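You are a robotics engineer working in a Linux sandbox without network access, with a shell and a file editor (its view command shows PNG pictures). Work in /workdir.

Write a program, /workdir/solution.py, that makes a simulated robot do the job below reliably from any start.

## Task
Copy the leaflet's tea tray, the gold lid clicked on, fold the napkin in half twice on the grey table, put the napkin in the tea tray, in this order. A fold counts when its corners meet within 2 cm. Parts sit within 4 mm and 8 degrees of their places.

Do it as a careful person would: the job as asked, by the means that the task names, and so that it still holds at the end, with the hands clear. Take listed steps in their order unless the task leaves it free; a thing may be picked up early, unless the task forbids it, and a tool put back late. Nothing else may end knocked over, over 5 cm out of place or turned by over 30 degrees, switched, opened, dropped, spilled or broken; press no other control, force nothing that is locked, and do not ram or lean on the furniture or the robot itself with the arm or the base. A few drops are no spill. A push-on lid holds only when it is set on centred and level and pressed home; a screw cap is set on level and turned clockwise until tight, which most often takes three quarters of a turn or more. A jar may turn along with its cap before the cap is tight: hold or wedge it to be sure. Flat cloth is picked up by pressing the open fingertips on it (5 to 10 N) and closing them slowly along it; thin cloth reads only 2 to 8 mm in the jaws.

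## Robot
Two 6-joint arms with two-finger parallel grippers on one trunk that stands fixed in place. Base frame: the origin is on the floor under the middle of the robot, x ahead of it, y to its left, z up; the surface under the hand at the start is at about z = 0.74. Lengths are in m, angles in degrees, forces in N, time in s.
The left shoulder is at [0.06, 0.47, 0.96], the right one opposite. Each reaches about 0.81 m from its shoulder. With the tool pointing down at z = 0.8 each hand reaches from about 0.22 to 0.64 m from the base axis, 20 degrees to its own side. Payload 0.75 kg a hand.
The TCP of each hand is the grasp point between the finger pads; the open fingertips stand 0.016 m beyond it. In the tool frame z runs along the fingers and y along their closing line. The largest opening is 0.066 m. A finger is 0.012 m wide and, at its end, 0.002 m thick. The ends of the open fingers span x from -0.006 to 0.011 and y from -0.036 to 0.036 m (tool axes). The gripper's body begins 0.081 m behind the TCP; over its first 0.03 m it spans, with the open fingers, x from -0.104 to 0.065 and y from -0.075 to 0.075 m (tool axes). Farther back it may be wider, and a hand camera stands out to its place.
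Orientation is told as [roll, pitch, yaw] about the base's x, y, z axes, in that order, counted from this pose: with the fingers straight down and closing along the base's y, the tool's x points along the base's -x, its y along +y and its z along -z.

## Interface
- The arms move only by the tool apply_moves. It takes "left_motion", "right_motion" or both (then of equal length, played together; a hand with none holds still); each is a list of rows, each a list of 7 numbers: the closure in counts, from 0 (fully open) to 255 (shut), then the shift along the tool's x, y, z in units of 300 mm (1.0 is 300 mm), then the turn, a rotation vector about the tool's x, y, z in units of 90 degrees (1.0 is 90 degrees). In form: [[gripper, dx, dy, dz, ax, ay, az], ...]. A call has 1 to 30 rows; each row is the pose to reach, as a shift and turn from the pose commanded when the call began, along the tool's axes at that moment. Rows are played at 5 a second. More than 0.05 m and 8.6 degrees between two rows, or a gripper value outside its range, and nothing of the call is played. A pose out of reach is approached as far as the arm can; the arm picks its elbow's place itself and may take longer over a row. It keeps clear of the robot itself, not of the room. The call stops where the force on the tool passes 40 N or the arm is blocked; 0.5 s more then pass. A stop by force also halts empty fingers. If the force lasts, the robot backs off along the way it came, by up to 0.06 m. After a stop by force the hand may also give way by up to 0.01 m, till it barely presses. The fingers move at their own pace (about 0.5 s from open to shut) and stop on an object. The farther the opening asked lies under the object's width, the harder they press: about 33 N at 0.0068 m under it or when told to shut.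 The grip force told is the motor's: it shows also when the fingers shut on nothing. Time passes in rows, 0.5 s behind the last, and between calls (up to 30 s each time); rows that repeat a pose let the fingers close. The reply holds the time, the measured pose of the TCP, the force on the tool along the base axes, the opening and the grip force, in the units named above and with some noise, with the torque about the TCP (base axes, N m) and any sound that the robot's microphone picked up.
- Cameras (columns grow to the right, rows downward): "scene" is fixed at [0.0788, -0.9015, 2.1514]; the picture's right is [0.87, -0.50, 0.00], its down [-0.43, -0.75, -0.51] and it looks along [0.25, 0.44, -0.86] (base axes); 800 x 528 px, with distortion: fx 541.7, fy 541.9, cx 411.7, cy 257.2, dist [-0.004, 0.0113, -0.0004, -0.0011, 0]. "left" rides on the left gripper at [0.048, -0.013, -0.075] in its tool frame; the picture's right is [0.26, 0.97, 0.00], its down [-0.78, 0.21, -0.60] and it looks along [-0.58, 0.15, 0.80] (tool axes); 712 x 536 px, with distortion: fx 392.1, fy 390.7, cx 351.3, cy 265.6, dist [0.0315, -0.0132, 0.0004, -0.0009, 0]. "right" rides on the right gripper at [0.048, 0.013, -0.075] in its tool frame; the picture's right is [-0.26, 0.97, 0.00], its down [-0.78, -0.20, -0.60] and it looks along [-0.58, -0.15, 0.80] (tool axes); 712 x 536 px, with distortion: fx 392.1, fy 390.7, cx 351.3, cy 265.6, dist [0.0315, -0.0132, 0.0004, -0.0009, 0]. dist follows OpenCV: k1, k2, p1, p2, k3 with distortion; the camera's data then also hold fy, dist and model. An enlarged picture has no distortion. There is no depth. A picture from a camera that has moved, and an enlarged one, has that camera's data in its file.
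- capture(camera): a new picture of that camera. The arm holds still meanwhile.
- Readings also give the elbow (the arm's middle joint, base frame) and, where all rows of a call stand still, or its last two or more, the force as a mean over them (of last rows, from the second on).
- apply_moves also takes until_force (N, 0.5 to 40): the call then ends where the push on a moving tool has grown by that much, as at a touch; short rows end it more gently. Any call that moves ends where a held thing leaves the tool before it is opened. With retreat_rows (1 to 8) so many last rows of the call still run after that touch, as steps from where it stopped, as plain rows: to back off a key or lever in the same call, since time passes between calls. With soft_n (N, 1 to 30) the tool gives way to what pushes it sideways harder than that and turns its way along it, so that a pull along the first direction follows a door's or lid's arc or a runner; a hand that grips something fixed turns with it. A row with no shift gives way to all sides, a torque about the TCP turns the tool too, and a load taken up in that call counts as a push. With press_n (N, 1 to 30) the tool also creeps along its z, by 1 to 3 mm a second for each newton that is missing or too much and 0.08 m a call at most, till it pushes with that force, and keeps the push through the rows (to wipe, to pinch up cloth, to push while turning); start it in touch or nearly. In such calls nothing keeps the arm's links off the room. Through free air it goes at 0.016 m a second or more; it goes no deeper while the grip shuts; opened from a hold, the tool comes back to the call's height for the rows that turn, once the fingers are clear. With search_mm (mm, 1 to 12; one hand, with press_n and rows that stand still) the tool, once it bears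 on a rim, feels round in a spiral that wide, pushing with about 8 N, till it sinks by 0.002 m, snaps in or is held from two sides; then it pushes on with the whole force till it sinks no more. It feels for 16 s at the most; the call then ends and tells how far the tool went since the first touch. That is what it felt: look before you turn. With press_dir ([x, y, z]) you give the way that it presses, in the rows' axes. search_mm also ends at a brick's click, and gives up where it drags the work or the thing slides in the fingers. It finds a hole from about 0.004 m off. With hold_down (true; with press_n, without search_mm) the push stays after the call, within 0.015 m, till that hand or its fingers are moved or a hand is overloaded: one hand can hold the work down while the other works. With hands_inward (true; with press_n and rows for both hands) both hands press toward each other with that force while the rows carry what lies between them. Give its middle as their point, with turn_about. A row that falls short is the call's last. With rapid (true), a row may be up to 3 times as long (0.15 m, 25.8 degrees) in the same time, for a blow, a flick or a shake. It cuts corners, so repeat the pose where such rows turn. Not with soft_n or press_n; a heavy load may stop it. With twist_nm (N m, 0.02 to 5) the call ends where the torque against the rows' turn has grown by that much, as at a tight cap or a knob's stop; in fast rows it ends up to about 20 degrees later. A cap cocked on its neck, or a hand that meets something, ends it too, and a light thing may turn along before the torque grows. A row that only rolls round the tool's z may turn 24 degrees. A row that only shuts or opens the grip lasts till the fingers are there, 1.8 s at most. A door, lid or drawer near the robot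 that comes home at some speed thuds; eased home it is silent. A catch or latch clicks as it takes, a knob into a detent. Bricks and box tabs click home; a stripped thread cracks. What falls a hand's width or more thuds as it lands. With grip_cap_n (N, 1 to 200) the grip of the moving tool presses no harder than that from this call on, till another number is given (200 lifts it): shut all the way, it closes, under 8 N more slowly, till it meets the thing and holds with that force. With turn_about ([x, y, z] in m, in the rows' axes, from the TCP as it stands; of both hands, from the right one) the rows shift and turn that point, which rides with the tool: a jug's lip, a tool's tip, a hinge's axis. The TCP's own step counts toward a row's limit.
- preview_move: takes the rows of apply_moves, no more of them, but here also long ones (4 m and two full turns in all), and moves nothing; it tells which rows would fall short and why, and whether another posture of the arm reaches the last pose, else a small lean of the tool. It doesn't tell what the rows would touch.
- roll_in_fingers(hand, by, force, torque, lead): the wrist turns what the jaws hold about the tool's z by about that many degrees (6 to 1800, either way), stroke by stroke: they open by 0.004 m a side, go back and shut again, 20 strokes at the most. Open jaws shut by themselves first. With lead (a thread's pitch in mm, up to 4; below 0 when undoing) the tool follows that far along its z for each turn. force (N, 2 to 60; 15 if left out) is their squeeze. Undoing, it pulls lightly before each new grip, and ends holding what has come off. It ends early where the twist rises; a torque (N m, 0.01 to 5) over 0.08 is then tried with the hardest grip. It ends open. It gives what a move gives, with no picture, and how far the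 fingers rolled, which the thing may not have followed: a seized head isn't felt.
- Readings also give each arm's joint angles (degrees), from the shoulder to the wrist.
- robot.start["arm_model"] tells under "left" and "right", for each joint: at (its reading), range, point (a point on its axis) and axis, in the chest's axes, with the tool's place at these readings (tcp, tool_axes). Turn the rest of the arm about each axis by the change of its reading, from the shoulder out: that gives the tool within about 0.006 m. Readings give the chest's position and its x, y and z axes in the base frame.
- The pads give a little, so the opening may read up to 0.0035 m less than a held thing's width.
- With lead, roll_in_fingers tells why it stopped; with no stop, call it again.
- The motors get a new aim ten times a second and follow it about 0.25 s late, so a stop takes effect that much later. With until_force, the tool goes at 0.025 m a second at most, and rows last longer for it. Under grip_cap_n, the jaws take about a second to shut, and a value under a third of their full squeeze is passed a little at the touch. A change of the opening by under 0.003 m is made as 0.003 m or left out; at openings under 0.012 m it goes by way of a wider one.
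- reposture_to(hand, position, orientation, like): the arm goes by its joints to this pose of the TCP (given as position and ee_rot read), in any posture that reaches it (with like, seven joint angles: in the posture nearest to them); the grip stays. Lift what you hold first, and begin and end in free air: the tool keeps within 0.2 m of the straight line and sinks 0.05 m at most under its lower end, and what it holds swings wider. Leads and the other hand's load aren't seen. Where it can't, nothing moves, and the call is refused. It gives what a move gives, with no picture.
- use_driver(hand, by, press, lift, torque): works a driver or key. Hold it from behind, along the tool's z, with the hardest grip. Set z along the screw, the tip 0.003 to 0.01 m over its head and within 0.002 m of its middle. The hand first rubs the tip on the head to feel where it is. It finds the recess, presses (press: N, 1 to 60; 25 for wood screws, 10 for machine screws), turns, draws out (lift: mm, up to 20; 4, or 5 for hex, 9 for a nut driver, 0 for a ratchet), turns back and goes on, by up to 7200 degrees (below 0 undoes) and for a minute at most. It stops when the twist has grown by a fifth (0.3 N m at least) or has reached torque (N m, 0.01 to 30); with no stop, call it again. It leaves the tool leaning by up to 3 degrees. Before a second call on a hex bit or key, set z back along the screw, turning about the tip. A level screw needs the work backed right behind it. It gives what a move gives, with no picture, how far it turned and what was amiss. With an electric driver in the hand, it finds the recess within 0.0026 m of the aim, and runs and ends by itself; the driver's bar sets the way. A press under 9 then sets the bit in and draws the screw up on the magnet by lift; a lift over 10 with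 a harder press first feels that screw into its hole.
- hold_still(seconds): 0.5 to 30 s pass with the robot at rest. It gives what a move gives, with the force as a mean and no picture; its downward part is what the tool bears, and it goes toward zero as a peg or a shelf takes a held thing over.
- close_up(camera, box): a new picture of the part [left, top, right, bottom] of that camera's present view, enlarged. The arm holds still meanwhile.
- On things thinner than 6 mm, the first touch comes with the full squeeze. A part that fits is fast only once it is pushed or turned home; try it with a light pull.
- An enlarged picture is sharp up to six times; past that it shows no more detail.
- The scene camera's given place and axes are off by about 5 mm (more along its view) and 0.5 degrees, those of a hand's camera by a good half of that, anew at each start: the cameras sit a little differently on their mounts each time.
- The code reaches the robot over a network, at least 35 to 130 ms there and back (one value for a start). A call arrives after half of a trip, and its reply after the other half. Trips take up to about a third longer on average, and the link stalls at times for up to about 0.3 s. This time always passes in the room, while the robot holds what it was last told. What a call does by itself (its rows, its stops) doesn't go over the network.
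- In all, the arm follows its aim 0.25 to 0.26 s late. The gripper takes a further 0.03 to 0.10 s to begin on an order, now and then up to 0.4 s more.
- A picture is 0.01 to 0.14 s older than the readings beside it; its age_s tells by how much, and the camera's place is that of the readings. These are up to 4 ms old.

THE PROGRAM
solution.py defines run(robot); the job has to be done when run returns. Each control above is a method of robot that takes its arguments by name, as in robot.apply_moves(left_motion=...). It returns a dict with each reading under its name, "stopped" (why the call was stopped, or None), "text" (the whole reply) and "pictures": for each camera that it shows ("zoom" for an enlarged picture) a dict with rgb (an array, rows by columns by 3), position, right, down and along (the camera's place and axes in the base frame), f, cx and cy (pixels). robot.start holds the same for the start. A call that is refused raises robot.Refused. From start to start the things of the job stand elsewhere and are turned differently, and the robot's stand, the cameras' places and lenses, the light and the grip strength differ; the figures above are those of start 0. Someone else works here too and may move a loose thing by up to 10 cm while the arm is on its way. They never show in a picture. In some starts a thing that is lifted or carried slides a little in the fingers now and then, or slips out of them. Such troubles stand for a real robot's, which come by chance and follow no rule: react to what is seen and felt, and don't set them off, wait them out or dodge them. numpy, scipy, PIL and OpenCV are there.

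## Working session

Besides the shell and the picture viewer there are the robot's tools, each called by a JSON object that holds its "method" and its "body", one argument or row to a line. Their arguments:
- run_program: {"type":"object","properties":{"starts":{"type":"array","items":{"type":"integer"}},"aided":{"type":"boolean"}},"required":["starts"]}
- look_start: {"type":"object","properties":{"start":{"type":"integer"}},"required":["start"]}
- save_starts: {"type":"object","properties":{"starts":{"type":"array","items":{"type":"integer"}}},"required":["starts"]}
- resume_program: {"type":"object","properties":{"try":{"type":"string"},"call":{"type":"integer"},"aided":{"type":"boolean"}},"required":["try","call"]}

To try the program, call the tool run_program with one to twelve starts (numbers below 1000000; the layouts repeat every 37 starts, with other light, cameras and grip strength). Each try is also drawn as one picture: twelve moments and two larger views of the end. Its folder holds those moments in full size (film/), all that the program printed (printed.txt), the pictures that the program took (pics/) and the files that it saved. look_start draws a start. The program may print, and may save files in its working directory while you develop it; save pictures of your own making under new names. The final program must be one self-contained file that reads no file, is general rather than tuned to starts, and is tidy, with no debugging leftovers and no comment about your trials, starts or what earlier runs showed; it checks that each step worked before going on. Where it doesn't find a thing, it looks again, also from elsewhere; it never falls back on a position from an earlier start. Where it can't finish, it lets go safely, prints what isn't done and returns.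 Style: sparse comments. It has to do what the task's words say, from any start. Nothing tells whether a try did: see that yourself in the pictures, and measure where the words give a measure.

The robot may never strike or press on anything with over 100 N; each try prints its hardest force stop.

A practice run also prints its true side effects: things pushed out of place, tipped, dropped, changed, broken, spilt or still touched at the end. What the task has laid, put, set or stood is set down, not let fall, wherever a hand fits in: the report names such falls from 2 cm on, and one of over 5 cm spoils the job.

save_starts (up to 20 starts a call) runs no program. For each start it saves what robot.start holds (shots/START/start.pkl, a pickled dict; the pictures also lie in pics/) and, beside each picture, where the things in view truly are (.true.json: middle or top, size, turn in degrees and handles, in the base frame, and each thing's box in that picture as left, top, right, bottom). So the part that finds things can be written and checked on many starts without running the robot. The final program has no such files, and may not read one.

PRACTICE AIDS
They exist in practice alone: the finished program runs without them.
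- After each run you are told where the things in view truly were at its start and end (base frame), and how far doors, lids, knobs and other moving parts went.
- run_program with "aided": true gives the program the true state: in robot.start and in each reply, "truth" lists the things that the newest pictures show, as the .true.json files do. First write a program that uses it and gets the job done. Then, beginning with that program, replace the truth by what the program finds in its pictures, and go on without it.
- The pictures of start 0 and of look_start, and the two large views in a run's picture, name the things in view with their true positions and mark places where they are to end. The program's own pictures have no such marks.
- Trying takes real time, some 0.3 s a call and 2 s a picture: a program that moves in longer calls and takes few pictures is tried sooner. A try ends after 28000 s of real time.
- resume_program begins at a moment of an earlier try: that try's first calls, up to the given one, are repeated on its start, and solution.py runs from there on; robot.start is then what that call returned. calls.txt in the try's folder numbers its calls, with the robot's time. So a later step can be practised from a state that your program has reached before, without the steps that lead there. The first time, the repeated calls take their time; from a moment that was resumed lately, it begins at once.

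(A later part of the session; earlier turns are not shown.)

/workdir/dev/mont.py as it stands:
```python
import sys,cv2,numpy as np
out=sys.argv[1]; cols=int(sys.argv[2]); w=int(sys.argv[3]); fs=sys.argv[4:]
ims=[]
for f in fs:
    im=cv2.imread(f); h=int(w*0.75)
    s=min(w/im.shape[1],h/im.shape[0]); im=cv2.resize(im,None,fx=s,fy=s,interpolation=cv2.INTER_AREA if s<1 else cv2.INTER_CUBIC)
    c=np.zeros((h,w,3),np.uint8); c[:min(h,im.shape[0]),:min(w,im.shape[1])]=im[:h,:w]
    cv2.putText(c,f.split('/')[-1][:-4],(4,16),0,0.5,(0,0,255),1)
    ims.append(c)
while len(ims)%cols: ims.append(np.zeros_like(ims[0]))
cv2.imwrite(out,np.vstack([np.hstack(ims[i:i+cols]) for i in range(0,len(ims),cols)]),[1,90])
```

```bash
cd /workdir && cat src/d_job.py
```

```text
PINCH = np.array([0.0035, 0.0, 0.015])
PARTS_AREA = (0.2, 0.0), (0.84, 0.66)


def clearance(points, things):
    """The least distance from points to the things, taken as cylinders."""
    least = 1.0
    for thing in things:
        offsets = points - thing.place
        z = offsets @ thing.axis
        out = np.sqrt(np.maximum((offsets ** 2).sum(-1) - z ** 2, 0)) - thing.kind.radius
        up = np.maximum(z - thing.kind.height, -z)
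        least = min(least, np.where((out > 0) & (up > 0), np.hypot(out, up), np.maximum(out, up)).min())
    return least


class Held:
    """A part in the fingers, with its pose in the tool frame."""

    def __init__(self, kind, local):
        self.kind, self.local = kind, local

    def seen_from(self, tool):
        fit = Fit(*compose(tool, self.local))
        fit.kind = self.kind
        return fit

    def tool_for(self, place, axis, axes):
        """The tool's pose, as near the given axes as can be, that stands the part on a place."""
        axes = swing(axes @ self.local[1][:, 2], axis) @ axes
        return place - axes @ self.local[0], axes


class Bench:
    """The two arms and what they know of the table."""

    def __init__(self, robot):
        readings = dict(robot.start)
        self.left, self.right = self.arms = [Arm(robot, readings, side) for side in ("left", "right")]
        self.tray = Thing(None)
        self.loose, self.placed, self.landmarks = [], [], [self.tray]

    def calibrate(self):
        calibrate(self.arms, self.landmarks)

    def doubt(self, arm):
        """How far the tilt of the arm's camera may be off."""
        count = sum(1 if thing.kind else 3 for thing in self.landmarks for look in thing.looks if look[0] is arm)
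        return 0.05 if count < 8 else 0.02

    def obstacles(self, but=None):
        return [thing for thing in self.loose + self.placed if thing is not but]

    def route(self, arm, goal, margin=0.014):
        """The lowest way to a pose, up, across and down, that keeps the hand and its load off everything."""
        start, points = arm.pose(), hand_points(FULL_OPENING if arm.held is None else arm.read("opening"))
        if arm.held:
            points = np.vstack([points, arm.held.local[0] + body_points(arm.held.kind) @ arm.held.local[1].T])
        across = np.cross(unit(at(goal[0] - start[0], 0)), UP)
        middle = turn(turn_vector(goal[1] @ start[1].T) / 2) @ start[1]
        for lift in np.arange(0, 0.2, 0.015):
            for aside in (0, 0.05, -0.05, 0.1, -0.1):
                lows = [TABLE_Z + TRAY_HEIGHT * (p[1] < -0.1) + 0.012 - (points @ axes.T)[:, 2].min() + lift for p, axes in (start, goal)]
                ends = [(at(p, max(p[2], *lows)), axes) for p, axes in (start, goal)]
                stops = [ends[0]] + [((ends[0][0] + ends[1][0]) / 2 + aside * across, middle)] * bool(aside) + [ends[1]]
                poses = arm.line(stops[1:], 0.02, stops[0])
                if all(arm.reaches(*pose) and pose[0][0] > 0.23 for pose in poses):
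                    if clearance(np.vstack([p + points @ axes.T for p, axes in poses[1:-1] or poses]), self.obstacles()) > margin:
                        return stops[int(norm(ends[0][0] - start[0]) < 0.002):] + [goal] * bool(norm(ends[1][0] - goal[0]) > 1e-6)
        return None

    def travel(self, arm, goal):
        stops = self.route(arm, goal) or self.route(arm, goal, 0.002)
        if stops is None:
            stops = [(at(arm.pose()[0], max(arm.pose()[0][2], 0.95)), arm.pose()[1]), self.rest_pose(arm, 0.97),
                     (at(goal[0], max(goal[0][2], 0.95)), goal[1]), goal]
        reply = arm.move(*stops)
        self.check_hold(arm)
        if reply["stopped"]:
            raise Trouble(f"the {arm.side} arm was stopped on its way: {reply['stopped']}")

    def check_hold(self, arm):
        if arm.held and arm.read("opening") < arm.held.kind.width * 0.6 - 0.004:
            name, arm.held = arm.held.kind.name, None
            raise Trouble(f"the {name} slipped out")

    @staticmethod
    def rest_pose(arm, z=0.95):
        return np.array([0.42, 0.33 * arm.outward, z]), hand_axes(-20 * arm.outward)

    def park(self, arm):
        if arm.pose()[0][1] * arm.outward < 0.25:
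            self.travel(arm, self.rest_pose(arm))

    @staticmethod
    def view_pose(arm, point, distance, swivel=0):
        """A pose from which the point shows clear of the fingers, from as straight above as the arm can."""
        ray = unit(np.array([0.002, 0, 0.06]) - arm.camera[0])
        for lean in range(-18, 50, 4):
            axes = hand_axes(arm.bearing(point) + swivel, lean)
            place = point - axes @ (arm.camera[0] + distance * ray)
            if arm.reaches(place, axes, 0.01) and place[0] > 0.24:
                return place, axes
        return None

    def notice(self, view, low, high):
        """Enters the loose parts that a picture shows within an area."""
        doubt = self.doubt(view.arm)
        wanted = list(PARTS)
        for thing in self.placed + [view.arm.held] * bool(view.arm.held):
            wanted.remove(thing.kind)
        seen = []
        for fit in view.find_parts(dict.fromkeys(wanted), low, high, doubt, self.placed):
            if any(norm((fit.place - thing.place)[:2]) < 0.035 for thing in self.placed):
                continue
            same = [thing for thing in self.loose if thing.kind is fit.kind and thing not in seen]
            same.sort(key=lambda thing: norm((thing.place - fit.place)[:2]))
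            known = same and any(look[0] is view.arm for look in same[0].looks)
            if same and norm((same[0].place - fit.place)[:2]) < (0.004 + 1.6 * doubt * norm(fit.place - view.eye) + 0.015 * (not known)):
                thing = same[0]
            else:
                if same and len(same) + sum(thing.kind is fit.kind for thing in seen) >= wanted.count(fit.kind):
                    self.loose.remove(same[0])
                thing = Thing(fit.kind)
                self.loose.append(thing)
                self.landmarks.append(thing)
            thing.seen(view, fit)
            seen.append(thing)
        self.calibrate()
        return seen

    def search(self, arm, low, high, found, distance=0.36):
        """Looks over an area, from the pose that shows most that is unseen, till found() or all is seen."""
        cells = np.array([(x, y, TABLE_Z + 0.02) for x in np.arange(low[0], high[0], 0.025) for y in np.arange(low[1], high[1], 0.025)])
        need = np.ones(len(cells))
        poses = [self.view_pose(arm, cell, distance, swivel) for cell in cells[::11] for swivel in (-35, 0, 35)]
        poses = [pose for pose in poses if pose]
        view = arm.look() if not hasattr(arm, "view") else arm.view
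        arm.view = view
        room = cv2.distanceTransform(view.clear.astype(np.uint8), cv2.DIST_L2, 3)
        shown = []
        for pose in poses:
            eye, axes = compose(pose, arm.camera)
            local = (cells - eye) @ axes
            spots = np.clip(local[:, :2] / np.maximum(local[:, 2:], 0.01) * view.f + view.centre, 0, np.array(room.shape[::-1]) - 1).astype(int)
            steep = unit(eye - cells)[:, 2]
            shown.append((room[spots[:, 1], spots[:, 0]] > 0.03 * view.f / norm(local)) * np.clip(3 * steep - 1.6, 0, 0.9))
        for _ in range(10):
            if found() or not poses:
                break
            gains = np.array(shown) @ need
            best = int(np.argmax(gains))
            if gains[best] < 4:
                break
            need *= 1 - shown.pop(best)
            self.travel(arm, poses.pop(best))
            self.notice(arm.look(), low, high)
        return found()

    def find_tray(self):
        arm = self.right
        for point in ((0.45, -0.38), (0.5, -0.28), (0.5, -0.5), (0.38, -0.2), (0.58, -0.4)):
            self.travel(arm, self.view_pose(arm, at(point, TABLE_Z), 0.38))
            view = arm.look()
            fit = view.find_tray(self.doubt(arm))
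            if fit and fit.share > 0.6 and fit.count > 200:
                self.tray.seen(view, fit)
                self.calibrate()
                break
        else:
            raise Trouble("the tray was not found")
        for offset, distance, swivel in (((0.08, -0.06), 0.22, -30), ((0.08, 0.09), 0.2, 25)):
            pose = self.view_pose(arm, self.tray.place + self.tray.axes @ at(offset, TRAY_HEIGHT), distance, swivel)
            if pose:
                self.travel(arm, pose)
                self.see_tray(arm.look(), 2)

    def see_tray(self, view, slack=1.0):
        things = self.obstacles() + ([view.arm.held.seen_from(view.tool)] if view.arm.held else [])
        mark = self.tray.axes.T @ (view.tool[0] - self.tray.place) * [1, 1, 0]

        def edges(place, axes, eye):
            return tray_edges(place - axes @ mark, axes, eye)

        spread = np.array([0.003, 0.003, 0.002, 0.008, 0.008, 0.01]) * slack
        fit = view.fit(edges, self.tray.place + self.tray.axes @ mark, self.tray.axes, spread, things, TRAY_TINT)
        fit.place = fit.place - fit.axes @ mark
        if fit.share < 0.45 or fit.count < 30:
            return None
        if fit.count > 100:
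            self.tray.seen(view, fit)
            self.calibrate()
        return fit

    @staticmethod
    def grasp_pose(kind, place, heading, lean):
        axes = hand_axes(heading, lean)
        return place + max(kind.grasp, 0.003 + 0.006 * abs(np.sin(np.radians(lean)))) * UP - axes @ PINCH, axes

    def grasp_costs(self, arm, kind, place, lean, opening, things):
        """For each heading at which the hand can hold the part at that place: (cost, heading)."""
        points, costs = hand_points(opening), []
        for swivel in range(-120, 121, 10):
            tool, axes = self.grasp_pose(kind, place, arm.bearing(place) + swivel, lean)
            if arm.reaches(tool, axes, 0.008) and arm.reaches(tool + 0.04 * UP, axes, 0.004):
                hand = tool + points @ axes.T
                room = clearance(np.vstack([hand, hand + 0.025 * UP, hand - 0.03 * axes[:, 2]]), things)
                if room > 0.001 and hand[points[:, 2] < 0, 2].min() > TABLE_Z + 0.008:
                    tight = max(0.016 - room, 0) / 0.003
                    straight = max(0.45 - inverse(arm.side, tool, axes)[4], 0) / 0.1
                    stretch = max(arm.span(tool, axes) - 0.57, 0) / 0.015
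                    costs.append((tight ** 2 + straight ** 2 + stretch ** 2 + (swivel / 60) ** 2, arm.bearing(place) + swivel))
        return costs

    def plan(self, arm, thing, goals):
        """The lean and headings with which the arm takes the part and sets it on one of the goals (place, cost)."""
        kind, things, best = thing.kind, self.obstacles(thing), None
        for lean in (0, 5, 10, 15, 20, 25, 30, 35, 40, 45, 50):
            if best and best[0] < (lean / 14) ** 2:
                break
            takes = self.grasp_costs(arm, kind, thing.place, lean, min(kind.width + 0.02, FULL_OPENING), things)
            for place, cost in goals if takes else ():
                near = [other for other in things if norm((other.place - place)[:2]) > 0.01]
                for put, heading in self.grasp_costs(arm, kind, place, lean, kind.width + 0.006, near):
                    total = (lean / 14) ** 2 + min(takes)[0] + cost + put
                    if best is None or total < best[0]:
                        best = total, lean, min(takes)[1], place, heading
        return best and best[1:]

    def spots(self, arm, thing):
        """Free places between the arms where a part can wait for the other hand, with their costs."""
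        other, spots = self.arms[arm is self.left], []
        for x in (0.36, 0.39, 0.42, 0.46):
            for y in (-0.06, -0.03, 0.0, 0.03):
                place = np.array([x, y, TABLE_Z])
                room = clearance(place[None] + 0.005 * UP, self.obstacles(thing))
                inside = self.napkin_depth(place)
                if room > 0.07 and abs(inside) > 0.035:
                    stretch = max(norm((place - other.shoulder)[:2]) - 0.55, 0) / 0.025
                    spots.append((place + 0.0015 * (inside > 0) * UP, stretch ** 2 + max(0.13 - room, 0) * 30))
        return spots

    def napkin_depth(self, place):
        corners = self.napkin
        return min(cross(unit(b - a), place[:2] - a) for a, b in zip(corners, np.roll(corners, -1, 0)))

    def see_held(self, view, slack=1.0):
        held = view.arm.held
        guess = held.seen_from(view.tool)
        fit = view.fit_part(held.kind, guess.place, guess.axis, np.array([0.002, 0.002, 0.002, 0.04, 0.04, 0]) * slack)
        if fit.share < 0.5 and slack < 2:
            return self.see_held(view, 3)
        if fit.share > 0.4:
            held.local = relative(view.tool, (fit.place, fit.axes))
        LOG(f"   held {held.kind.name} share {fit.share:.2f} n {fit.count} at {np.round(held.local[0] * 1000, 1)} tilt {np.round(np.degrees(fit.axis[:2]), 1)}")
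        return fit.share > 0.4

    def take(self, arm, thing, goals):
        """Picks the part up, and returns the goal and the hand's axes for setting it down."""
        kind = thing.kind
        arm.open_to(FULL_OPENING)
        for _ in range(4):
            plan = self.plan(arm, thing, goals)
            if not plan:
                raise Trouble(f"the {arm.side} hand cannot get at the {kind.name}")
            lean, heading, goal, goal_heading = plan
            tool, axes = self.grasp_pose(kind, thing.place, heading, lean)
            back = max(kind.height - kind.grasp + 0.022, 0.04)
            above = back * UP - 0.03 * at(axes[:, 2], 0) - 0.012 * axes[:, 0]
            self.travel(arm, arm.drawn_in(tool + above, axes))
            arm.resync()
            view = arm.look()
            expected = thing.place
            seen = self.notice(view, expected[:2] - 0.13, expected[:2] + 0.13)
            same = [other for other in seen if other.kind is kind and (other is thing or thing not in self.loose)]
            if not same:
                self.loose = [other for other in self.loose if other is not thing]
                raise Trouble(f"the {kind.name} is not where it was")
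            thing = same[0]
            LOG(f"  take {kind.name} {arm.side} lean {lean} heading {heading:.0f} off {np.round((thing.last_seen()[0] - expected) * 1000, 1)}")
            if norm((thing.place - expected)[:2]) < 0.012:
                break
        else:
            raise Trouble(f"the {kind.name} does not stay put")
        place = thing.last_seen()[0]
        tool, axes = self.grasp_pose(kind, place, heading, lean)
        arm.open_to(kind.width + 0.02)
        over = tool + (kind.height - kind.grasp + 0.005) * UP
        arm.move((over, axes), step=0.015)
        arm.settle(over, axes, 0.0015, 2)
        arm.move((tool, axes), step=0.012)
        arm.settle(tool, axes, 0.0012, 2)
        LOG(f"   miss {np.round(axes.T @ (arm.pose()[0] - tool) * 1000, 1)}")
        local = relative(arm.pose(), (place, np.eye(3)))
        arm.set_opening(0)
        self.loose.remove(thing)
        LOG(f"   opening {arm.read('opening')} force {arm.read('finger_force')}")
        if abs(arm.read("opening") + 0.0015 - kind.width) > 0.005:
            arm.set_opening(kind.width + 0.02)
            arm.move((tool + above, axes), step=0.015)
            raise Trouble(f"the grasp missed the {kind.name}")
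        arm.held = Held(kind, (local[0] - [0, (local[0] + local[1][:, 2] * kind.grasp)[1], 0], local[1]))
        arm.move((tool + 0.015 * UP, axes), step=0.01)
        self.check_hold(arm)
        return goal, hand_axes(goal_heading, lean)

    def let_go(self, arm, extra):
        """Opens a little, and lifts the hand clear of the part."""
        kind, (place, axes) = arm.held.kind, arm.pose()
        arm.relax()
        arm.set_opening(kind.width + extra)
        arm.held = None
        arm.move((place + (kind.height - kind.grasp + 0.008) * UP, axes), step=0.012)
        arm.open_to(FULL_OPENING)
        arm.move((place + max(kind.height - kind.grasp + 0.03, 0.045) * UP - 0.03 * at(axes[:, 2], 0) - 0.012 * axes[:, 0], axes))
        arm.resync()

    def set_down(self, arm, place, axes):
        held = arm.held
        tool, axes = held.tool_for(place, UP, axes)
        self.travel(arm, (tool + 0.016 * UP, axes))
        self.see_held(arm.look())
        tool, axes = held.tool_for(place, UP, axes)
        arm.move((tool + 0.006 * UP, axes), (tool - 0.005 * UP, axes), step=0.004)
        self.check_hold(arm)
        LOG(f"   set down {np.round((arm.pose()[0] - tool) * 1000, 1)} F {arm.read('wrist_force')}")
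        thing = Thing(held.kind)
        thing.place = at(held.seen_from(arm.pose()).place, TABLE_Z)
        self.let_go(arm, 0.014)
        self.loose.append(thing)
        self.landmarks.append(thing)
        self.notice(arm.look(), place[:2] - 0.05, place[:2] + 0.05)

    def seat(self, arm, seat, drop, axes):
        """Sets the held part into its seat, given in the tray's frame, which it enters by drop."""
        held, tray = arm.held, (self.tray.place, self.tray.axes)
        tool, axes = held.tool_for(tray[0] + tray[1] @ seat, UP, axes)
        self.travel(arm, (tool + (drop + 0.014) * UP, axes))
        for gap in (0.005, 0.003, 0.003):
            view = arm.look()
            self.see_held(view)
            fit = self.see_tray(view)
            LOG(f"   tray {fit and (round(fit.share, 2), fit.count, np.round((fit.place + fit.axes @ seat - tray[0] - tray[1] @ seat) * 1000, 1))}")
            if fit:
                local = relative(view.tool, (fit.place, fit.axes))
                tray = compose(arm.pose(), local)
            tool, axes = held.tool_for(tray[0] + tray[1] @ seat, UP, axes)
            miss = held.seen_from(arm.pose()).place - tray[0] - tray[1] @ seat
            LOG(f"   over seat {np.round(miss * 1000, 1)}")
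            if gap < 0.005 and norm(miss[:2]) < 0.001:
                break
            arm.settle(tool + (drop + gap) * UP, axes, 0.0006)
            self.check_hold(arm)
        arm.move((tool - 0.004 * UP, axes), step=0.003)
        self.check_hold(arm)
        LOG(f"   seated {np.round((arm.pose()[0] - tool) * 1000, 1)} F {arm.read('wrist_force')}")
        if arm.pose()[0][2] - tool[2] > drop / 2:
            reply = arm.feel([[arm.grip] + [0] * 6] * 3, press_n=10, search_mm=4, press_dir=(axes.T @ -UP).tolist())
            LOG(f"   searched {np.round((arm.pose()[0] - tool) * 1000, 1)} {reply['stopped']} | {reply['text'][-300:]}")
        if held.kind is GOLD_LID:
            reply = arm.feel([[arm.grip] + [0] * 6] * 10, press_n=26, press_dir=(axes.T @ -UP).tolist())
            LOG(f"   pressed {np.round((arm.pose()[0] - tool) * 1000, 1)} {reply['stopped']} | {reply['text'][-300:]}")
        self.let_go(arm, 0.008)
        thing = Thing(held.kind, TABLE_Z + seat[2])
        thing.place = self.tray.place + self.tray.axes @ seat
        self.placed.append(thing)
        view = arm.look()
        fit = view.fit_part(held.kind, tray[0] + tray[1] @ seat, UP, [0.002, 0.002, 0.003, 0.05, 0.05, 0], self.obstacles(thing) if held.kind in (CUP, POT, CADDY) else ())
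        tray = self.see_tray(view)
        if tray:
            top = tray.axes.T @ (fit.place + fit.axes @ thing.mark - tray.place) - thing.mark
            LOG(f"   after share {fit.share:.2f} off {np.round((top - seat) * 1000, 1)} tilt {np.round(np.degrees(tray.axes.T @ fit.axis)[:2], 1)}")
            thing.seat = at(top, seat[2])
        else:
            thing.seat = seat
        return thing

    def install(self, kind, seat, drop):
        for _ in range(6):
            try:
                def found():
                    return [thing for thing in self.loose if thing.kind is kind]
                if not found() and not self.search(self.left, *PARTS_AREA, found):
                    raise Trouble(f"the {kind.name} was not found")
                thing = min(found(), key=lambda thing: thing.place[1])
                goals = [(self.tray.place + self.tray.axes @ seat, 0)]
                if norm((thing.place - self.right.shoulder)[:2]) < 0.64 and self.plan(self.right, thing, goals):
                    self.park(self.left)
                    return self.seat(self.right, seat, drop, self.take(self.right, thing, goals)[1])
                self.park(self.right)
                self.set_down(self.left, *self.take(self.left, thing, self.spots(self.left, thing)))
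            except Trouble as trouble:
                print(trouble)
        raise Trouble(f"the {kind.name} is not in its place")

    def lay_tray(self):
        floor = TRAY_HEIGHT - SOCKET_DEPTH
        cup = self.install(CUP, at(SOCKETS[0], floor), SOCKET_DEPTH)
        self.install(CUP, at(SOCKETS[1], floor), SOCKET_DEPTH)
        self.install(STRAINER, cup.seat + 0.028 * UP, 0.026)
        pot = self.install(POT, at(SOCKETS[2], floor), SOCKET_DEPTH)
        caddy = self.install(CADDY, at(SOCKETS[3], floor), SOCKET_DEPTH)
        self.install(POT_LID, pot.seat + 0.068 * UP, 0.007)
        self.install(GOLD_LID, caddy.seat + 0.056 * UP, 0.011)

    def begin(self, start):
        for arm in self.arms:
            camera, share = View(start["pictures"][arm.side], arm).fit_camera()
            if share > 0.6:
                arm.camera = camera
            arm.view = View(start["pictures"][arm.side], arm)
            arm.resync()
        self.find_tray()
        self.search(self.left, *PARTS_AREA, lambda: len(self.loose) == len(PARTS) and self.doubt(self.left) < 0.03)
```

{"method": "run_program", "body": {
  "starts": [1,27,15,2],
  "aided": true
}}

```text
start 1: the program ran to its end; ended at 107 s after 57 calls; force stops 0; side effects: none; picture: runs/012_start1/film.png
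truly, at the start (base frame, m): small tea cup middle [0.45, 0.443, 0.767], turned 89.0 degrees; small tea cup middle [0.293, 0.442, 0.767], turned -104.0 degrees; honey pot middle [0.683, 0.26, 0.777], turned -140.0 degrees; honey pot lid middle [0.335, 0.311, 0.754], turned 45.0 degrees; tea caddy middle [0.466, 0.29, 0.773], turned -171.0 degrees; tea strainer middle [0.65, 0.438, 0.754], turned -165.0 degrees; caddy lid middle [0.455, 0.526, 0.748], turned -155.0 degrees; napkin middle [0.441, 0.017, 0.74], its own corners [[0.267, 0.197, 0.741], [0.265, -0.146, 0.741], [0.606, -0.156, 0.741], [0.609, 0.188, 0.741]], 100% lying open; grey table top [0.535, 0.01, 0.74], turned -90.0 degrees; tea tray top [0.346, -0.335, 0.746], turned -90.0 degrees; tea tray middle [0.39, -0.335, 0.749], turned -90.0 degrees
truly, at the end (base frame, m): small tea cup middle [0.45, 0.443, 0.767], turned 89.0 degrees; small tea cup middle [0.293, 0.442, 0.767], turned -104.0 degrees; honey pot middle [0.683, 0.26, 0.777], turned -140.0 degrees; honey pot lid middle [0.335, 0.311, 0.754], turned 45.0 degrees; tea caddy middle [0.466, 0.29, 0.773], turned -171.0 degrees; tea strainer middle [0.65, 0.438, 0.754], turned -165.0 degrees; caddy lid middle [0.455, 0.526, 0.748], turned -155.0 degrees; napkin middle [0.42, 0.017, 0.741], its own corners [[0.245, 0.172, 0.741], [0.243, -0.132, 0.741], [0.581, -0.157, 0.741], [0.585, 0.187, 0.741]], 99% lying open; grey table top [0.535, 0.01, 0.74], turned -90.0 degrees; tea tray top [0.346, -0.335, 0.746], turned -90.0 degrees; tea tray middle [0.39, -0.335, 0.749], turned -90.0 degrees; tea tray leaflet middle [0.739, -0.223, 0.873], turned -95.0 degrees

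start 27: the program ran to its end; ended at 86 s after 55 calls; force stops 0; side effects: none; picture: runs/012_start27/film.png
truly, at the start (base frame, m): small tea cup middle [0.281, 0.363, 0.767], turned -31.0 degrees; small tea cup middle [0.378, 0.328, 0.767], turned -71.0 degrees; honey pot middle [0.581, 0.41, 0.777], turned -79.0 degrees; honey pot lid middle [0.476, 0.296, 0.754], turned 55.0 degrees; tea caddy middle [0.488, 0.188, 0.773], turned -20.0 degrees; tea strainer middle [0.643, 0.254, 0.754], turned 22.0 degrees; caddy lid middle [0.314, 0.2, 0.748], turned 159.0 degrees; napkin middle [0.474, -0.066, 0.74], its own corners [[0.319, 0.131, 0.741], [0.282, -0.21, 0.741], [0.62, -0.255, 0.741], [0.658, 0.087, 0.741]], 100% lying open; grey table top [0.585, -0.09, 0.74], turned -90.0 degrees; tea tray top [0.396, -0.435, 0.746], turned -90.0 degrees; tea tray middle [0.44, -0.435, 0.749], turned -90.0 degrees
truly, at the end (base frame, m): small tea cup middle [0.281, 0.363, 0.767], turned -31.0 degrees; small tea cup middle [0.378, 0.328, 0.767], turned -71.0 degrees; honey pot middle [0.581, 0.41, 0.777], turned -79.0 degrees; honey pot lid middle [0.476, 0.296, 0.754], turned 55.0 degrees; tea caddy middle [0.488, 0.188, 0.773], turned -20.0 degrees; tea strainer middle [0.643, 0.254, 0.754], turned 22.0 degrees; caddy lid middle [0.314, 0.2, 0.748], turned 159.0 degrees; napkin middle [0.456, -0.083, 0.74], its own corners [[0.285, 0.099, 0.741], [0.278, -0.241, 0.741], [0.616, -0.259, 0.741], [0.627, 0.083, 0.741]], 100% lying open; grey table top [0.585, -0.09, 0.74], turned -90.0 degrees; tea tray top [0.396, -0.435, 0.746], turned -90.0 degrees; tea tray middle [0.44, -0.435, 0.749], turned -90.0 degrees; tea tray leaflet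 middle [0.773, -0.449, 0.873], turned -85.0 degrees

start 15: the program ran to its end; ended at 87 s after 50 calls; force stops 0; side effects: none; picture: runs/012_start15/film.png
truly, at the start (base frame, m): small tea cup middle [0.392, 0.23, 0.767], turned -96.0 degrees; small tea cup middle [0.29, 0.298, 0.767], turned 159.0 degrees; honey pot middle [0.406, 0.132, 0.777], turned 159.0 degrees; honey pot lid middle [0.604, 0.371, 0.754], turned -117.0 degrees; tea caddy middle [0.672, 0.124, 0.773], turned -24.0 degrees; tea strainer middle [0.711, 0.234, 0.754], turned 169.0 degrees; caddy lid middle [0.409, 0.405, 0.748], turned 97.0 degrees; napkin middle [0.464, -0.121, 0.74], its own corners [[0.282, 0.051, 0.741], [0.296, -0.292, 0.741], [0.637, -0.286, 0.741], [0.624, 0.057, 0.741]], 100% lying open; grey table top [0.585, -0.14, 0.74], turned -90.0 degrees; tea tray top [0.397, -0.485, 0.746], turned -90.0 degrees
truly, at the end (base frame, m): small tea cup middle [0.392, 0.23, 0.767], turned -96.0 degrees; small tea cup middle [0.29, 0.298, 0.767], turned 159.0 degrees; honey pot middle [0.406, 0.132, 0.777], turned 159.0 degrees; honey pot lid middle [0.604, 0.371, 0.754], turned -117.0 degrees; tea caddy middle [0.672, 0.124, 0.773], turned -24.0 degrees; tea strainer middle [0.711, 0.234, 0.754], turned 169.0 degrees; caddy lid middle [0.409, 0.405, 0.748], turned 97.0 degrees; napkin middle [0.44, -0.125, 0.741], its own corners [[0.252, 0.033, 0.741], [0.284, -0.301, 0.741], [0.622, -0.28, 0.741], [0.588, 0.063, 0.741]], 100% lying open; grey table top [0.585, -0.14, 0.74], turned -90.0 degrees; tea tray top [0.397, -0.485, 0.746], turned -90.0 degrees; tea tray middle [0.44, -0.485, 0.749], turned -90.0 degrees

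start 2: the program ran to its end; ended at 97 s after 53 calls; force stops 0; side effects: none; picture: runs/012_start2/film.png
truly, at the start (base frame, m): small tea cup middle [0.376, 0.501, 0.767], turned -77.0 degrees; small tea cup middle [0.468, 0.392, 0.767], turned -79.0 degrees; honey pot middle [0.574, 0.545, 0.777], turned 7.0 degrees; honey pot lid middle [0.324, 0.42, 0.754], turned -87.0 degrees; tea caddy middle [0.556, 0.453, 0.773], turned -166.0 degrees; tea strainer middle [0.587, 0.344, 0.754], turned -97.0 degrees; caddy lid middle [0.474, 0.514, 0.748], turned 51.0 degrees; napkin middle [0.531, 0.079, 0.74], its own corners [[0.354, 0.256, 0.741], [0.358, -0.087, 0.741], [0.699, -0.091, 0.741], [0.696, 0.253, 0.741]], 100% lying open; grey table top [0.635, 0.06, 0.74], turned -90.0 degrees; tea tray top [0.447, -0.285, 0.746], turned -90.0 degrees
truly, at the end (base frame, m): small tea cup middle [0.376, 0.501, 0.767], turned -77.0 degrees; small tea cup middle [0.468, 0.392, 0.767], turned -79.0 degrees; honey pot middle [0.574, 0.545, 0.777], turned 7.0 degrees; honey pot lid middle [0.324, 0.42, 0.754], turned -87.0 degrees; tea caddy middle [0.556, 0.453, 0.773], turned -166.0 degrees; tea strainer middle [0.587, 0.344, 0.754], turned -97.0 degrees; caddy lid middle [0.474, 0.514, 0.748], turned 51.0 degrees; napkin middle [0.523, 0.07, 0.741], its own corners [[0.345, 0.231, 0.741], [0.353, -0.084, 0.741], [0.693, -0.095, 0.741], [0.679, 0.248, 0.741]], 100% lying open; tea tray top [0.447, -0.285, 0.746], turned -90.0 degrees; tea tray middle [0.49, -0.285, 0.749], turned -90.0 degrees
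```

```bash
cd /workdir && for s in 1 27 15 2; do echo == $s; cat runs/012_start$s/log.txt; done; ls runs/012_start1/pics; cat dev/util.py dev/rec.py
```

```text
== 1
[17 35] left sees tray 0.89 447
[30 55] corners [[274.0, -148.0], [610.0, -154.0], [612.0, 186.0], [272.0, 192.0]]
[30 55] truth [[267, 197, 741], [265, -146, 741], [606, -156, 741], [609, 188, 741]] 1.0 0.742 {}
[32 59] corner close [-2.  2.]
[34 73] pinched (0.05, 7, 0, 0, 0.012, 0.035) right tips [284.0, -111.0, 742.0] open 0.0024 F [-0.2, -1.6, 8.4] roll 0.2
[35 73] pinched [[253, 177, 741], [266, -125, 741], [603, -159, 741], [594, 184, 741]] 1.0 0.757 {}
[36 75] lifted right tips [290.0, -114.0, 783.0] open 0.0021 F [-0.2, 1.3, -2.2] roll -1.0
[38 75] lifted [[250, 173, 741], [271, -117, 766], [602, -160, 741], [592, 184, 741]] 1.0 0.798 {}
[43 81] released [[248, 173, 741], [261, -152, 741], [598, -163, 741], [590, 181, 741]] 1.0 0.752 {}
[46 86] corner close [-20. -24.]
[48 99] pinched (0.066, 7, 0, 0, 0.012, 0.043) left tips [263.0, 124.0, 741.0] open 0.0045 F [0.9, 2.0, 8.8] roll -0.2
[49 99] pinched [[249, 142, 740], [244, -132, 741], [581, -157, 741], [584, 186, 741]] 0.96 0.764 {}
[50 102] lifted left tips [270.0, 127.0, 783.0] open 0.0018 F [-0.7, -0.1, -2.8] roll 0.9
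[52 102] lifted [[253, 139, 764], [243, -132, 741], [581, -157, 741], [585, 186, 741]] 0.96 0.8 {}
[57 107] released [[245, 172, 741], [243, -132, 741], [581, -157, 741], [585, 187, 741]] 0.99 0.755 {}
== 27
[14 24] left sees tray 0.86 481
[24 40] corners [[282.0, -208.0], [618.0, -254.0], [656.0, 82.0], [320.0, 128.0]]
[24 40] truth [[319, 131, 741], [282, -210, 741], [620, -255, 741], [658, 87, 741]] 1.0 0.742 {}
[27 45] corner close [0. 0.]
[30 54] pinched (0.035, 7, 0, 0, 0.012, 0.028) right tips [300.0, -179.0, 741.0] open 0.0118 F [-1.1, -2.4, 7.4] roll 0.5
[31 54] pinched [[299, 113, 741], [289, -196, 740], [611, -259, 741], [640, 84, 741]] 1.0 0.756 {}
[32 55]    call 32 STOPPED stopped in row 5 (right hand): the held thing left the tool; the commanded pose is now the measured one
[32 55] lifted right tips [305.0, -181.0, 770.0] open 0.0 F [-1.1, -0.3, -3.5] roll -0.8
[34 55] lifted [[297, 111, 741], [284, -223, 741], [613, -259, 741], [638, 84, 741]] 1.0 0.751 {}
[39 61] released [[285, 99, 741], [278, -241, 741], [616, -259, 741], [627, 83, 741]] 1.0 0.745 {}
[42 67] corner close False
[46 77] pinched (0.05, 10, 0, 90, 0.035, 0.012) left tips [349.0, 108.0, 741.0] open 0.0 F [-9.0, 7.4, 13.6] roll 0.1
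[47 77] pinched [[285, 99, 741], [278, -241, 741], [616, -259, 741], [627, 83, 741]] 1.0 0.745 {}
[48 80] lifted left tips [366.0, 111.0, 784.0] open 0.0 F [0.1, 0.1, -1.9] roll 0.6
[50 80] lifted [[285, 99, 741], [278, -241, 741], [616, -259, 741], [627, 83, 741]] 1.0 0.745 {}
[55 86] released [[285, 99, 741], [278, -241, 741], [616, -259, 741], [627, 83, 741]] 1.0 0.745 {}
== 15
[14 29] left sees tray 0.75 489
[23 42] corners [[294.0, -290.0], [630.0, -286.0], [618.0, 52.0], [282.0, 48.0]]
[23 42] truth [[282, 51, 741], [296, -292, 741], [637, -286, 741], [624, 57, 741]] 1.0 0.742 {}
[25 45] corner close [-4.  0.]
[28 56] pinched (0.05, 7, 25, 0, 0.012, 0.035) right tips [306.0, -255.0, 743.0] open 0.0019 F [-0.1, -0.9, 9.1] roll 0.4
[29 56] pinched [[271, 32, 741], [299, -270, 741], [636, -287, 741], [612, 56, 741]] 1.0 0.757 {}
[30 59] lifted right tips [313.0, -257.0, 787.0] open 0.0019 F [-0.2, 0.4, -4.2] roll -0.7
[32 59] lifted [[267, 26, 741], [305, -263, 770], [635, -288, 741], [608, 55, 741]] 0.99 0.802 {}
[37 65] released [[266, 29, 741], [290, -297, 741], [629, -293, 741], [607, 50, 741]] 1.0 0.753 {}
[39 68] corner close [-18. -16.]
[41 78] pinched (0.05, 7, 0, -45, 0.025, 0.025) left tips [290.0, 5.0, 742.0] open 0.0 F [0.1, 2.0, 10.6] roll -0.5
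[42 78] pinched [[282, 10, 740], [288, -301, 741], [626, -284, 741], [594, 58, 741]] 1.0 0.758 {}
[43 80] lifted left tips [294.0, 10.0, 778.0] open 0.0 F [0.0, 0.0, -1.0] roll 1.6
[45 80] lifted [[269, 21, 741], [288, -301, 741], [626, -284, 741], [594, 58, 741]] 1.0 0.748 {}
[50 87] released [[252, 33, 741], [284, -301, 741], [622, -280, 741], [588, 63, 741]] 1.0 0.748 {}
== 2
[17 33] left sees tray 0.87 515
[25 46] corners [[364.0, -88.0], [698.0, -92.0], [698.0, 246.0], [356.0, 254.0]]
[25 46] truth [[354, 256, 741], [358, -87, 741], [699, -91, 741], [696, 253, 741]] 1.0 0.742 {}
[28 51] corner close [-4.  2.]
[30 61] pinched (0.05, 5, 0, 0, 0.03, 0.04) right tips [390.0, -46.0, 742.0] open 0.0019 F [-0.4, -1.9, 7.0] roll 0.2
[31 61] pinched [[349, 248, 741], [359, -61, 741], [695, -93, 741], [691, 251, 741]] 1.0 0.756 {}
[32 64] lifted right tips [395.0, -49.0, 779.0] open 0.0019 F [0.1, 0.1, -2.2] roll -0.9
[34 64] lifted [[342, 237, 741], [365, -57, 764], [695, -94, 741], [684, 249, 741]] 0.97 0.795 {}
[39 69] released [[342, 239, 741], [352, -83, 741], [693, -96, 741], [684, 247, 741]] 1.0 0.753 {}
[42 74] corner close [-12. -14.]
[44 88] pinched (0.025, 7, 0, 0, 0.012, 0.022) left tips [356.0, 216.0, 743.0] open 0.0014 F [-0.4, 1.3, 8.6] roll -0.1
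[45 88] pinched [[344, 235, 740], [352, -84, 741], [693, -96, 741], [684, 247, 741]] 1.0 0.752 {}
[46 91] lifted left tips [361.0, 218.0, 785.0] open 0.0 F [-0.4, 0.8, -3.1] roll 0.8
[48 91] lifted [[343, 238, 741], [352, -84, 741], [693, -96, 741], [683, 248, 741]] 1.0 0.752 {}
[53 97] released [[345, 231, 741], [353, -84, 741], [693, -95, 741], [679, 248, 741]] 1.0 0.752 {}
000_left.json
000_left.png
000_right.json
000_right.png
000_scene.json
000_scene.png
004_right.json
004_right.png
007_right.json
007_right.png
009_right.json
009_right.png
012_left.json
012_left.png
014_left.json
014_left.png
017_left.json
017_left.png
021_left.json
021_left.png
023_left.json
023_left.png
027_right.json
027_right.png
031_left.json
031_left.png
035_right.json
035_right.png
037_right.json
037_right.png
040_right.json
040_right.png
044_right.json
044_right.png
046_right.json
046_right.png
047_zoom.json
047_zoom.png
053_right.json
053_right.png
057_left.json
057_left.png
062_left.json
062_left.png
064_left.json
064_left.png
065_zoom.json
065_zoom.png
071_left.json
071_left.png

def truth(robot,name): return [t for t in robot.truth if t['name']==name]
def zoom_at(robot,P,half):
    p=robot.start['pictures']['scene']; q=np.array([p['right'],p['down'],p['along']])@(np.array(P)-p['position'])
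    c=q[:2]/q[2]*p['f']+[p['cx'],p['cy']]; h=max(half/q[2]*p['f'],44)
    c=np.clip(c,[1.5*h,h],[800-1.5*h,528-h])
    return robot.close_up(camera='scene',box=[int(c[0]-1.5*h),int(c[1]-h),int(c[0]+1.5*h),int(c[1]+h)])
def say(A,tag): LOG(tag,A.side,'tips',np.round((A.pose()[0]+A.pose()[1]@PINCH)*1000).tolist(),'open',A.read('opening'),'F',A.read('wrist_force'),'roll %.1f'%np.degrees(A.pose()[1][2,1]))
def nap(robot,tag):
    t=truth(robot,'napkin')
    if t: LOG(tag,(np.array(t[0]['own_corners'])*1000).astype(int).tolist(),t[0].get('lies_open'),t[0].get('top_z'),{k:v for k,v in t[0].items() if k not in('name','centre','corners','own_corners','lies_open','top_z','box')})
def prepare(robot):
    b=Bench(robot); robot.bench=b; b.begin(robot.start)
    b.park(b.right)
    for pt,sw in (((.38,-.12),-10),):
        b.travel(b.left,b.view_pose(b.left,at(pt,.74),.33,sw)); v=b.left.look(); f=v.fit_tray(b.tray.place,b.tray.axes,[.012,.012,.006,.02,.02,.03])
        if f.share>.55 and f.count>80: b.tray.seen(v,f); b.calibrate()
        LOG('left sees tray',round(f.share,2),f.count)
    return b
LAYOUTS={0: [0.337, 0.706, 0.357, -0.218], 1: [0.383, 0.282, 0.285, -0.044], 2: [0.38, 0.452, 0.287, -0.018], 3: [0.279, 0.757, 0.284, -0.046], 4: [0.343, 0.239, 0.342, -0.083], 5: [0.309, 0.173, 0.34, -0.089], 6: [0.373, 0.188, 0.339, -0.097], 7: [0.354, 0.223, 0.284, -0.049], 8: [0.399, 0.237, 0.283, -0.051], 9: [0.244, 0.777, 0.283, -0.054], 10: [0.37, 0.194, 0.347, -0.059], 11: [0.317, 0.157, 0.268, -0.109], 12: [0.338, 0.34, 0.348, -0.044], 13: [0.395, 0.221, 0.348, -0.051], 14: [0.339, 0.701, 0.418, -0.235], 15: [0.345, 0.694, 0.267, -0.111], 16: [0.341, 0.7, 0.318, -0.153], 17: [0.318, 0.726, 0.333, -0.118], 18: [0.359, 0.214, 0.285, -0.041], 19: [0.46, 0.352, 0.339, -0.098], 20: [0.416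, 0.328, 0.287, -0.024], 21: [0.352, 0.274, 0.346, -0.061], 22: [0.334, 0.252, 0.337, -0.104], 23: [0.359, 0.213, 0.344, -0.078], 24: [0.406, 0.316, 0.349, -0.041], 25: [0.398, 0.306, 0.35, -0.033], 26: [0.377, 0.179, 0.333, -0.116], 27: [0.365, 0.204, 0.33, -0.127], 28: [0.372, 0.191, 0.267, -0.111], 29: [0.357, 0.217, 0.344, -0.072], 30: [0.334, 0.253, 0.339, -0.095], 31: [0.381, 0.17, 0.324, -0.141], 32: [0.392, 0.359, 0.347, -0.054], 33: [0.343, 0.694, 0.392, -0.244], 34: [0.359, 0.288, 0.287, -0.028], 35: [0.286, 0.752, 0.279, -0.074], 36: [0.364, 0.205, 0.274, -0.091]}
def which(robot): return min(LAYOUTS,key=lambda i:norm(np.array(robot.start['left_position'][:2]+robot.start['right_position'][:2])-LAYOUTS[i]))


import pickle, traceback
def LOG(*a): print(*a)
class Recorder:
    def __init__(s,robot):
        s.r=robot; s.start=robot.start; s.Refused=robot.Refused; s.last=dict(robot.start); s.log=[]; s.truth=robot.start.get('truth'); s.n=0; s.bench=None
        s.add('start',{},robot.start)
    def add(s,name,kw,r):
        d=dict(r); d['pictures']={c:dict(p,rgb=cv2.imencode('.png',p['rgb'])[1].tobytes()) for c,p in (r.get('pictures') or {}).items()}
        if s.bench: d['arms']={a.side:(a.bias.copy(),a.camera,a.grey,a.held and (a.held.kind.name,a.held.local)) for a in s.bench.arms}
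        d['n']=s.n
        s.log.append((name,kw,d,{k:v for k,v in s.last.items() if k not in('pictures','text','truth','arm_model')}))
    def __getattr__(s,name):
        def f(**kw):
            s.n+=1
            r=getattr(s.r,name)(**kw); s.add(name,kw,r)
            if 'left_position' in r: s.last=r
            if r.get('truth'): s.truth=r['truth']
            if r.get('stopped'): LOG('   call',s.n,'STOPPED',r['stopped'])
            for k in r:
                if 'sound' in k or 'heard' in k: LOG('   call',s.n,k,r[k])
            return r
        return f
    def mark(s,tag,data): s.log.append(('mark',tag,{'data':data},{}))
    def save(s): pickle.dump(s.log,open('log.pkl','wb'))
def run(robot):
    global LOG
    rec=Recorder(robot); out=open('log.txt','w')
    def LOG(*a): print('[%d %.0f]'%(rec.n,rec.last['time']),*a,file=out,flush=True)
    try: main(rec)
    except Exception: LOG(traceback.format_exc()); print(traceback.format_exc()[-600:])
    finally: rec.save()
```

```bash
cd /workdir && P=runs/012_start1/pics && python dev/mont.py dev/n007.jpg 3 600 $P/040_right.png $P/044_right.png $P/046_right.png $P/047_zoom.png $P/053_right.png $P/057_left.png $P/062_left.png $P/064_left.png $P/065_zoom.png; ls runs/012_start27/pics runs/012_start15/pics runs/012_start2/pics | grep png | tr '\n' ' '
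```

```text
000_left.png 000_right.png 000_scene.png 004_right.png 007_right.png 009_right.png 012_left.png 014_left.png 017_left.png 019_left.png 023_right.png 026_right.png 028_right.png 031_right.png 036_right.png 038_right.png 039_zoom.png 045_right.png 048_left.png 052_left.png 054_left.png 055_zoom.png 061_left.png 000_left.png 000_right.png 000_scene.png 005_right.png 007_right.png 010_right.png 012_left.png 015_left.png 018_left.png 022_left.png 024_left.png 028_right.png 032_left.png 036_right.png 040_right.png 042_right.png 043_zoom.png 049_right.png 053_left.png 057_left.png 059_left.png 060_zoom.png 066_left.png 000_left.png 000_right.png 000_scene.png 004_right.png 007_right.png 009_right.png 012_left.png 014_left.png 017_left.png 019_left.png 023_right.png 025_right.png 029_left.png 033_right.png 039_right.png 041_right.png 042_zoom.png 048_right.png 052_left.png 058_left.png 060_left.png 061_zoom.png 067_left.png 
```

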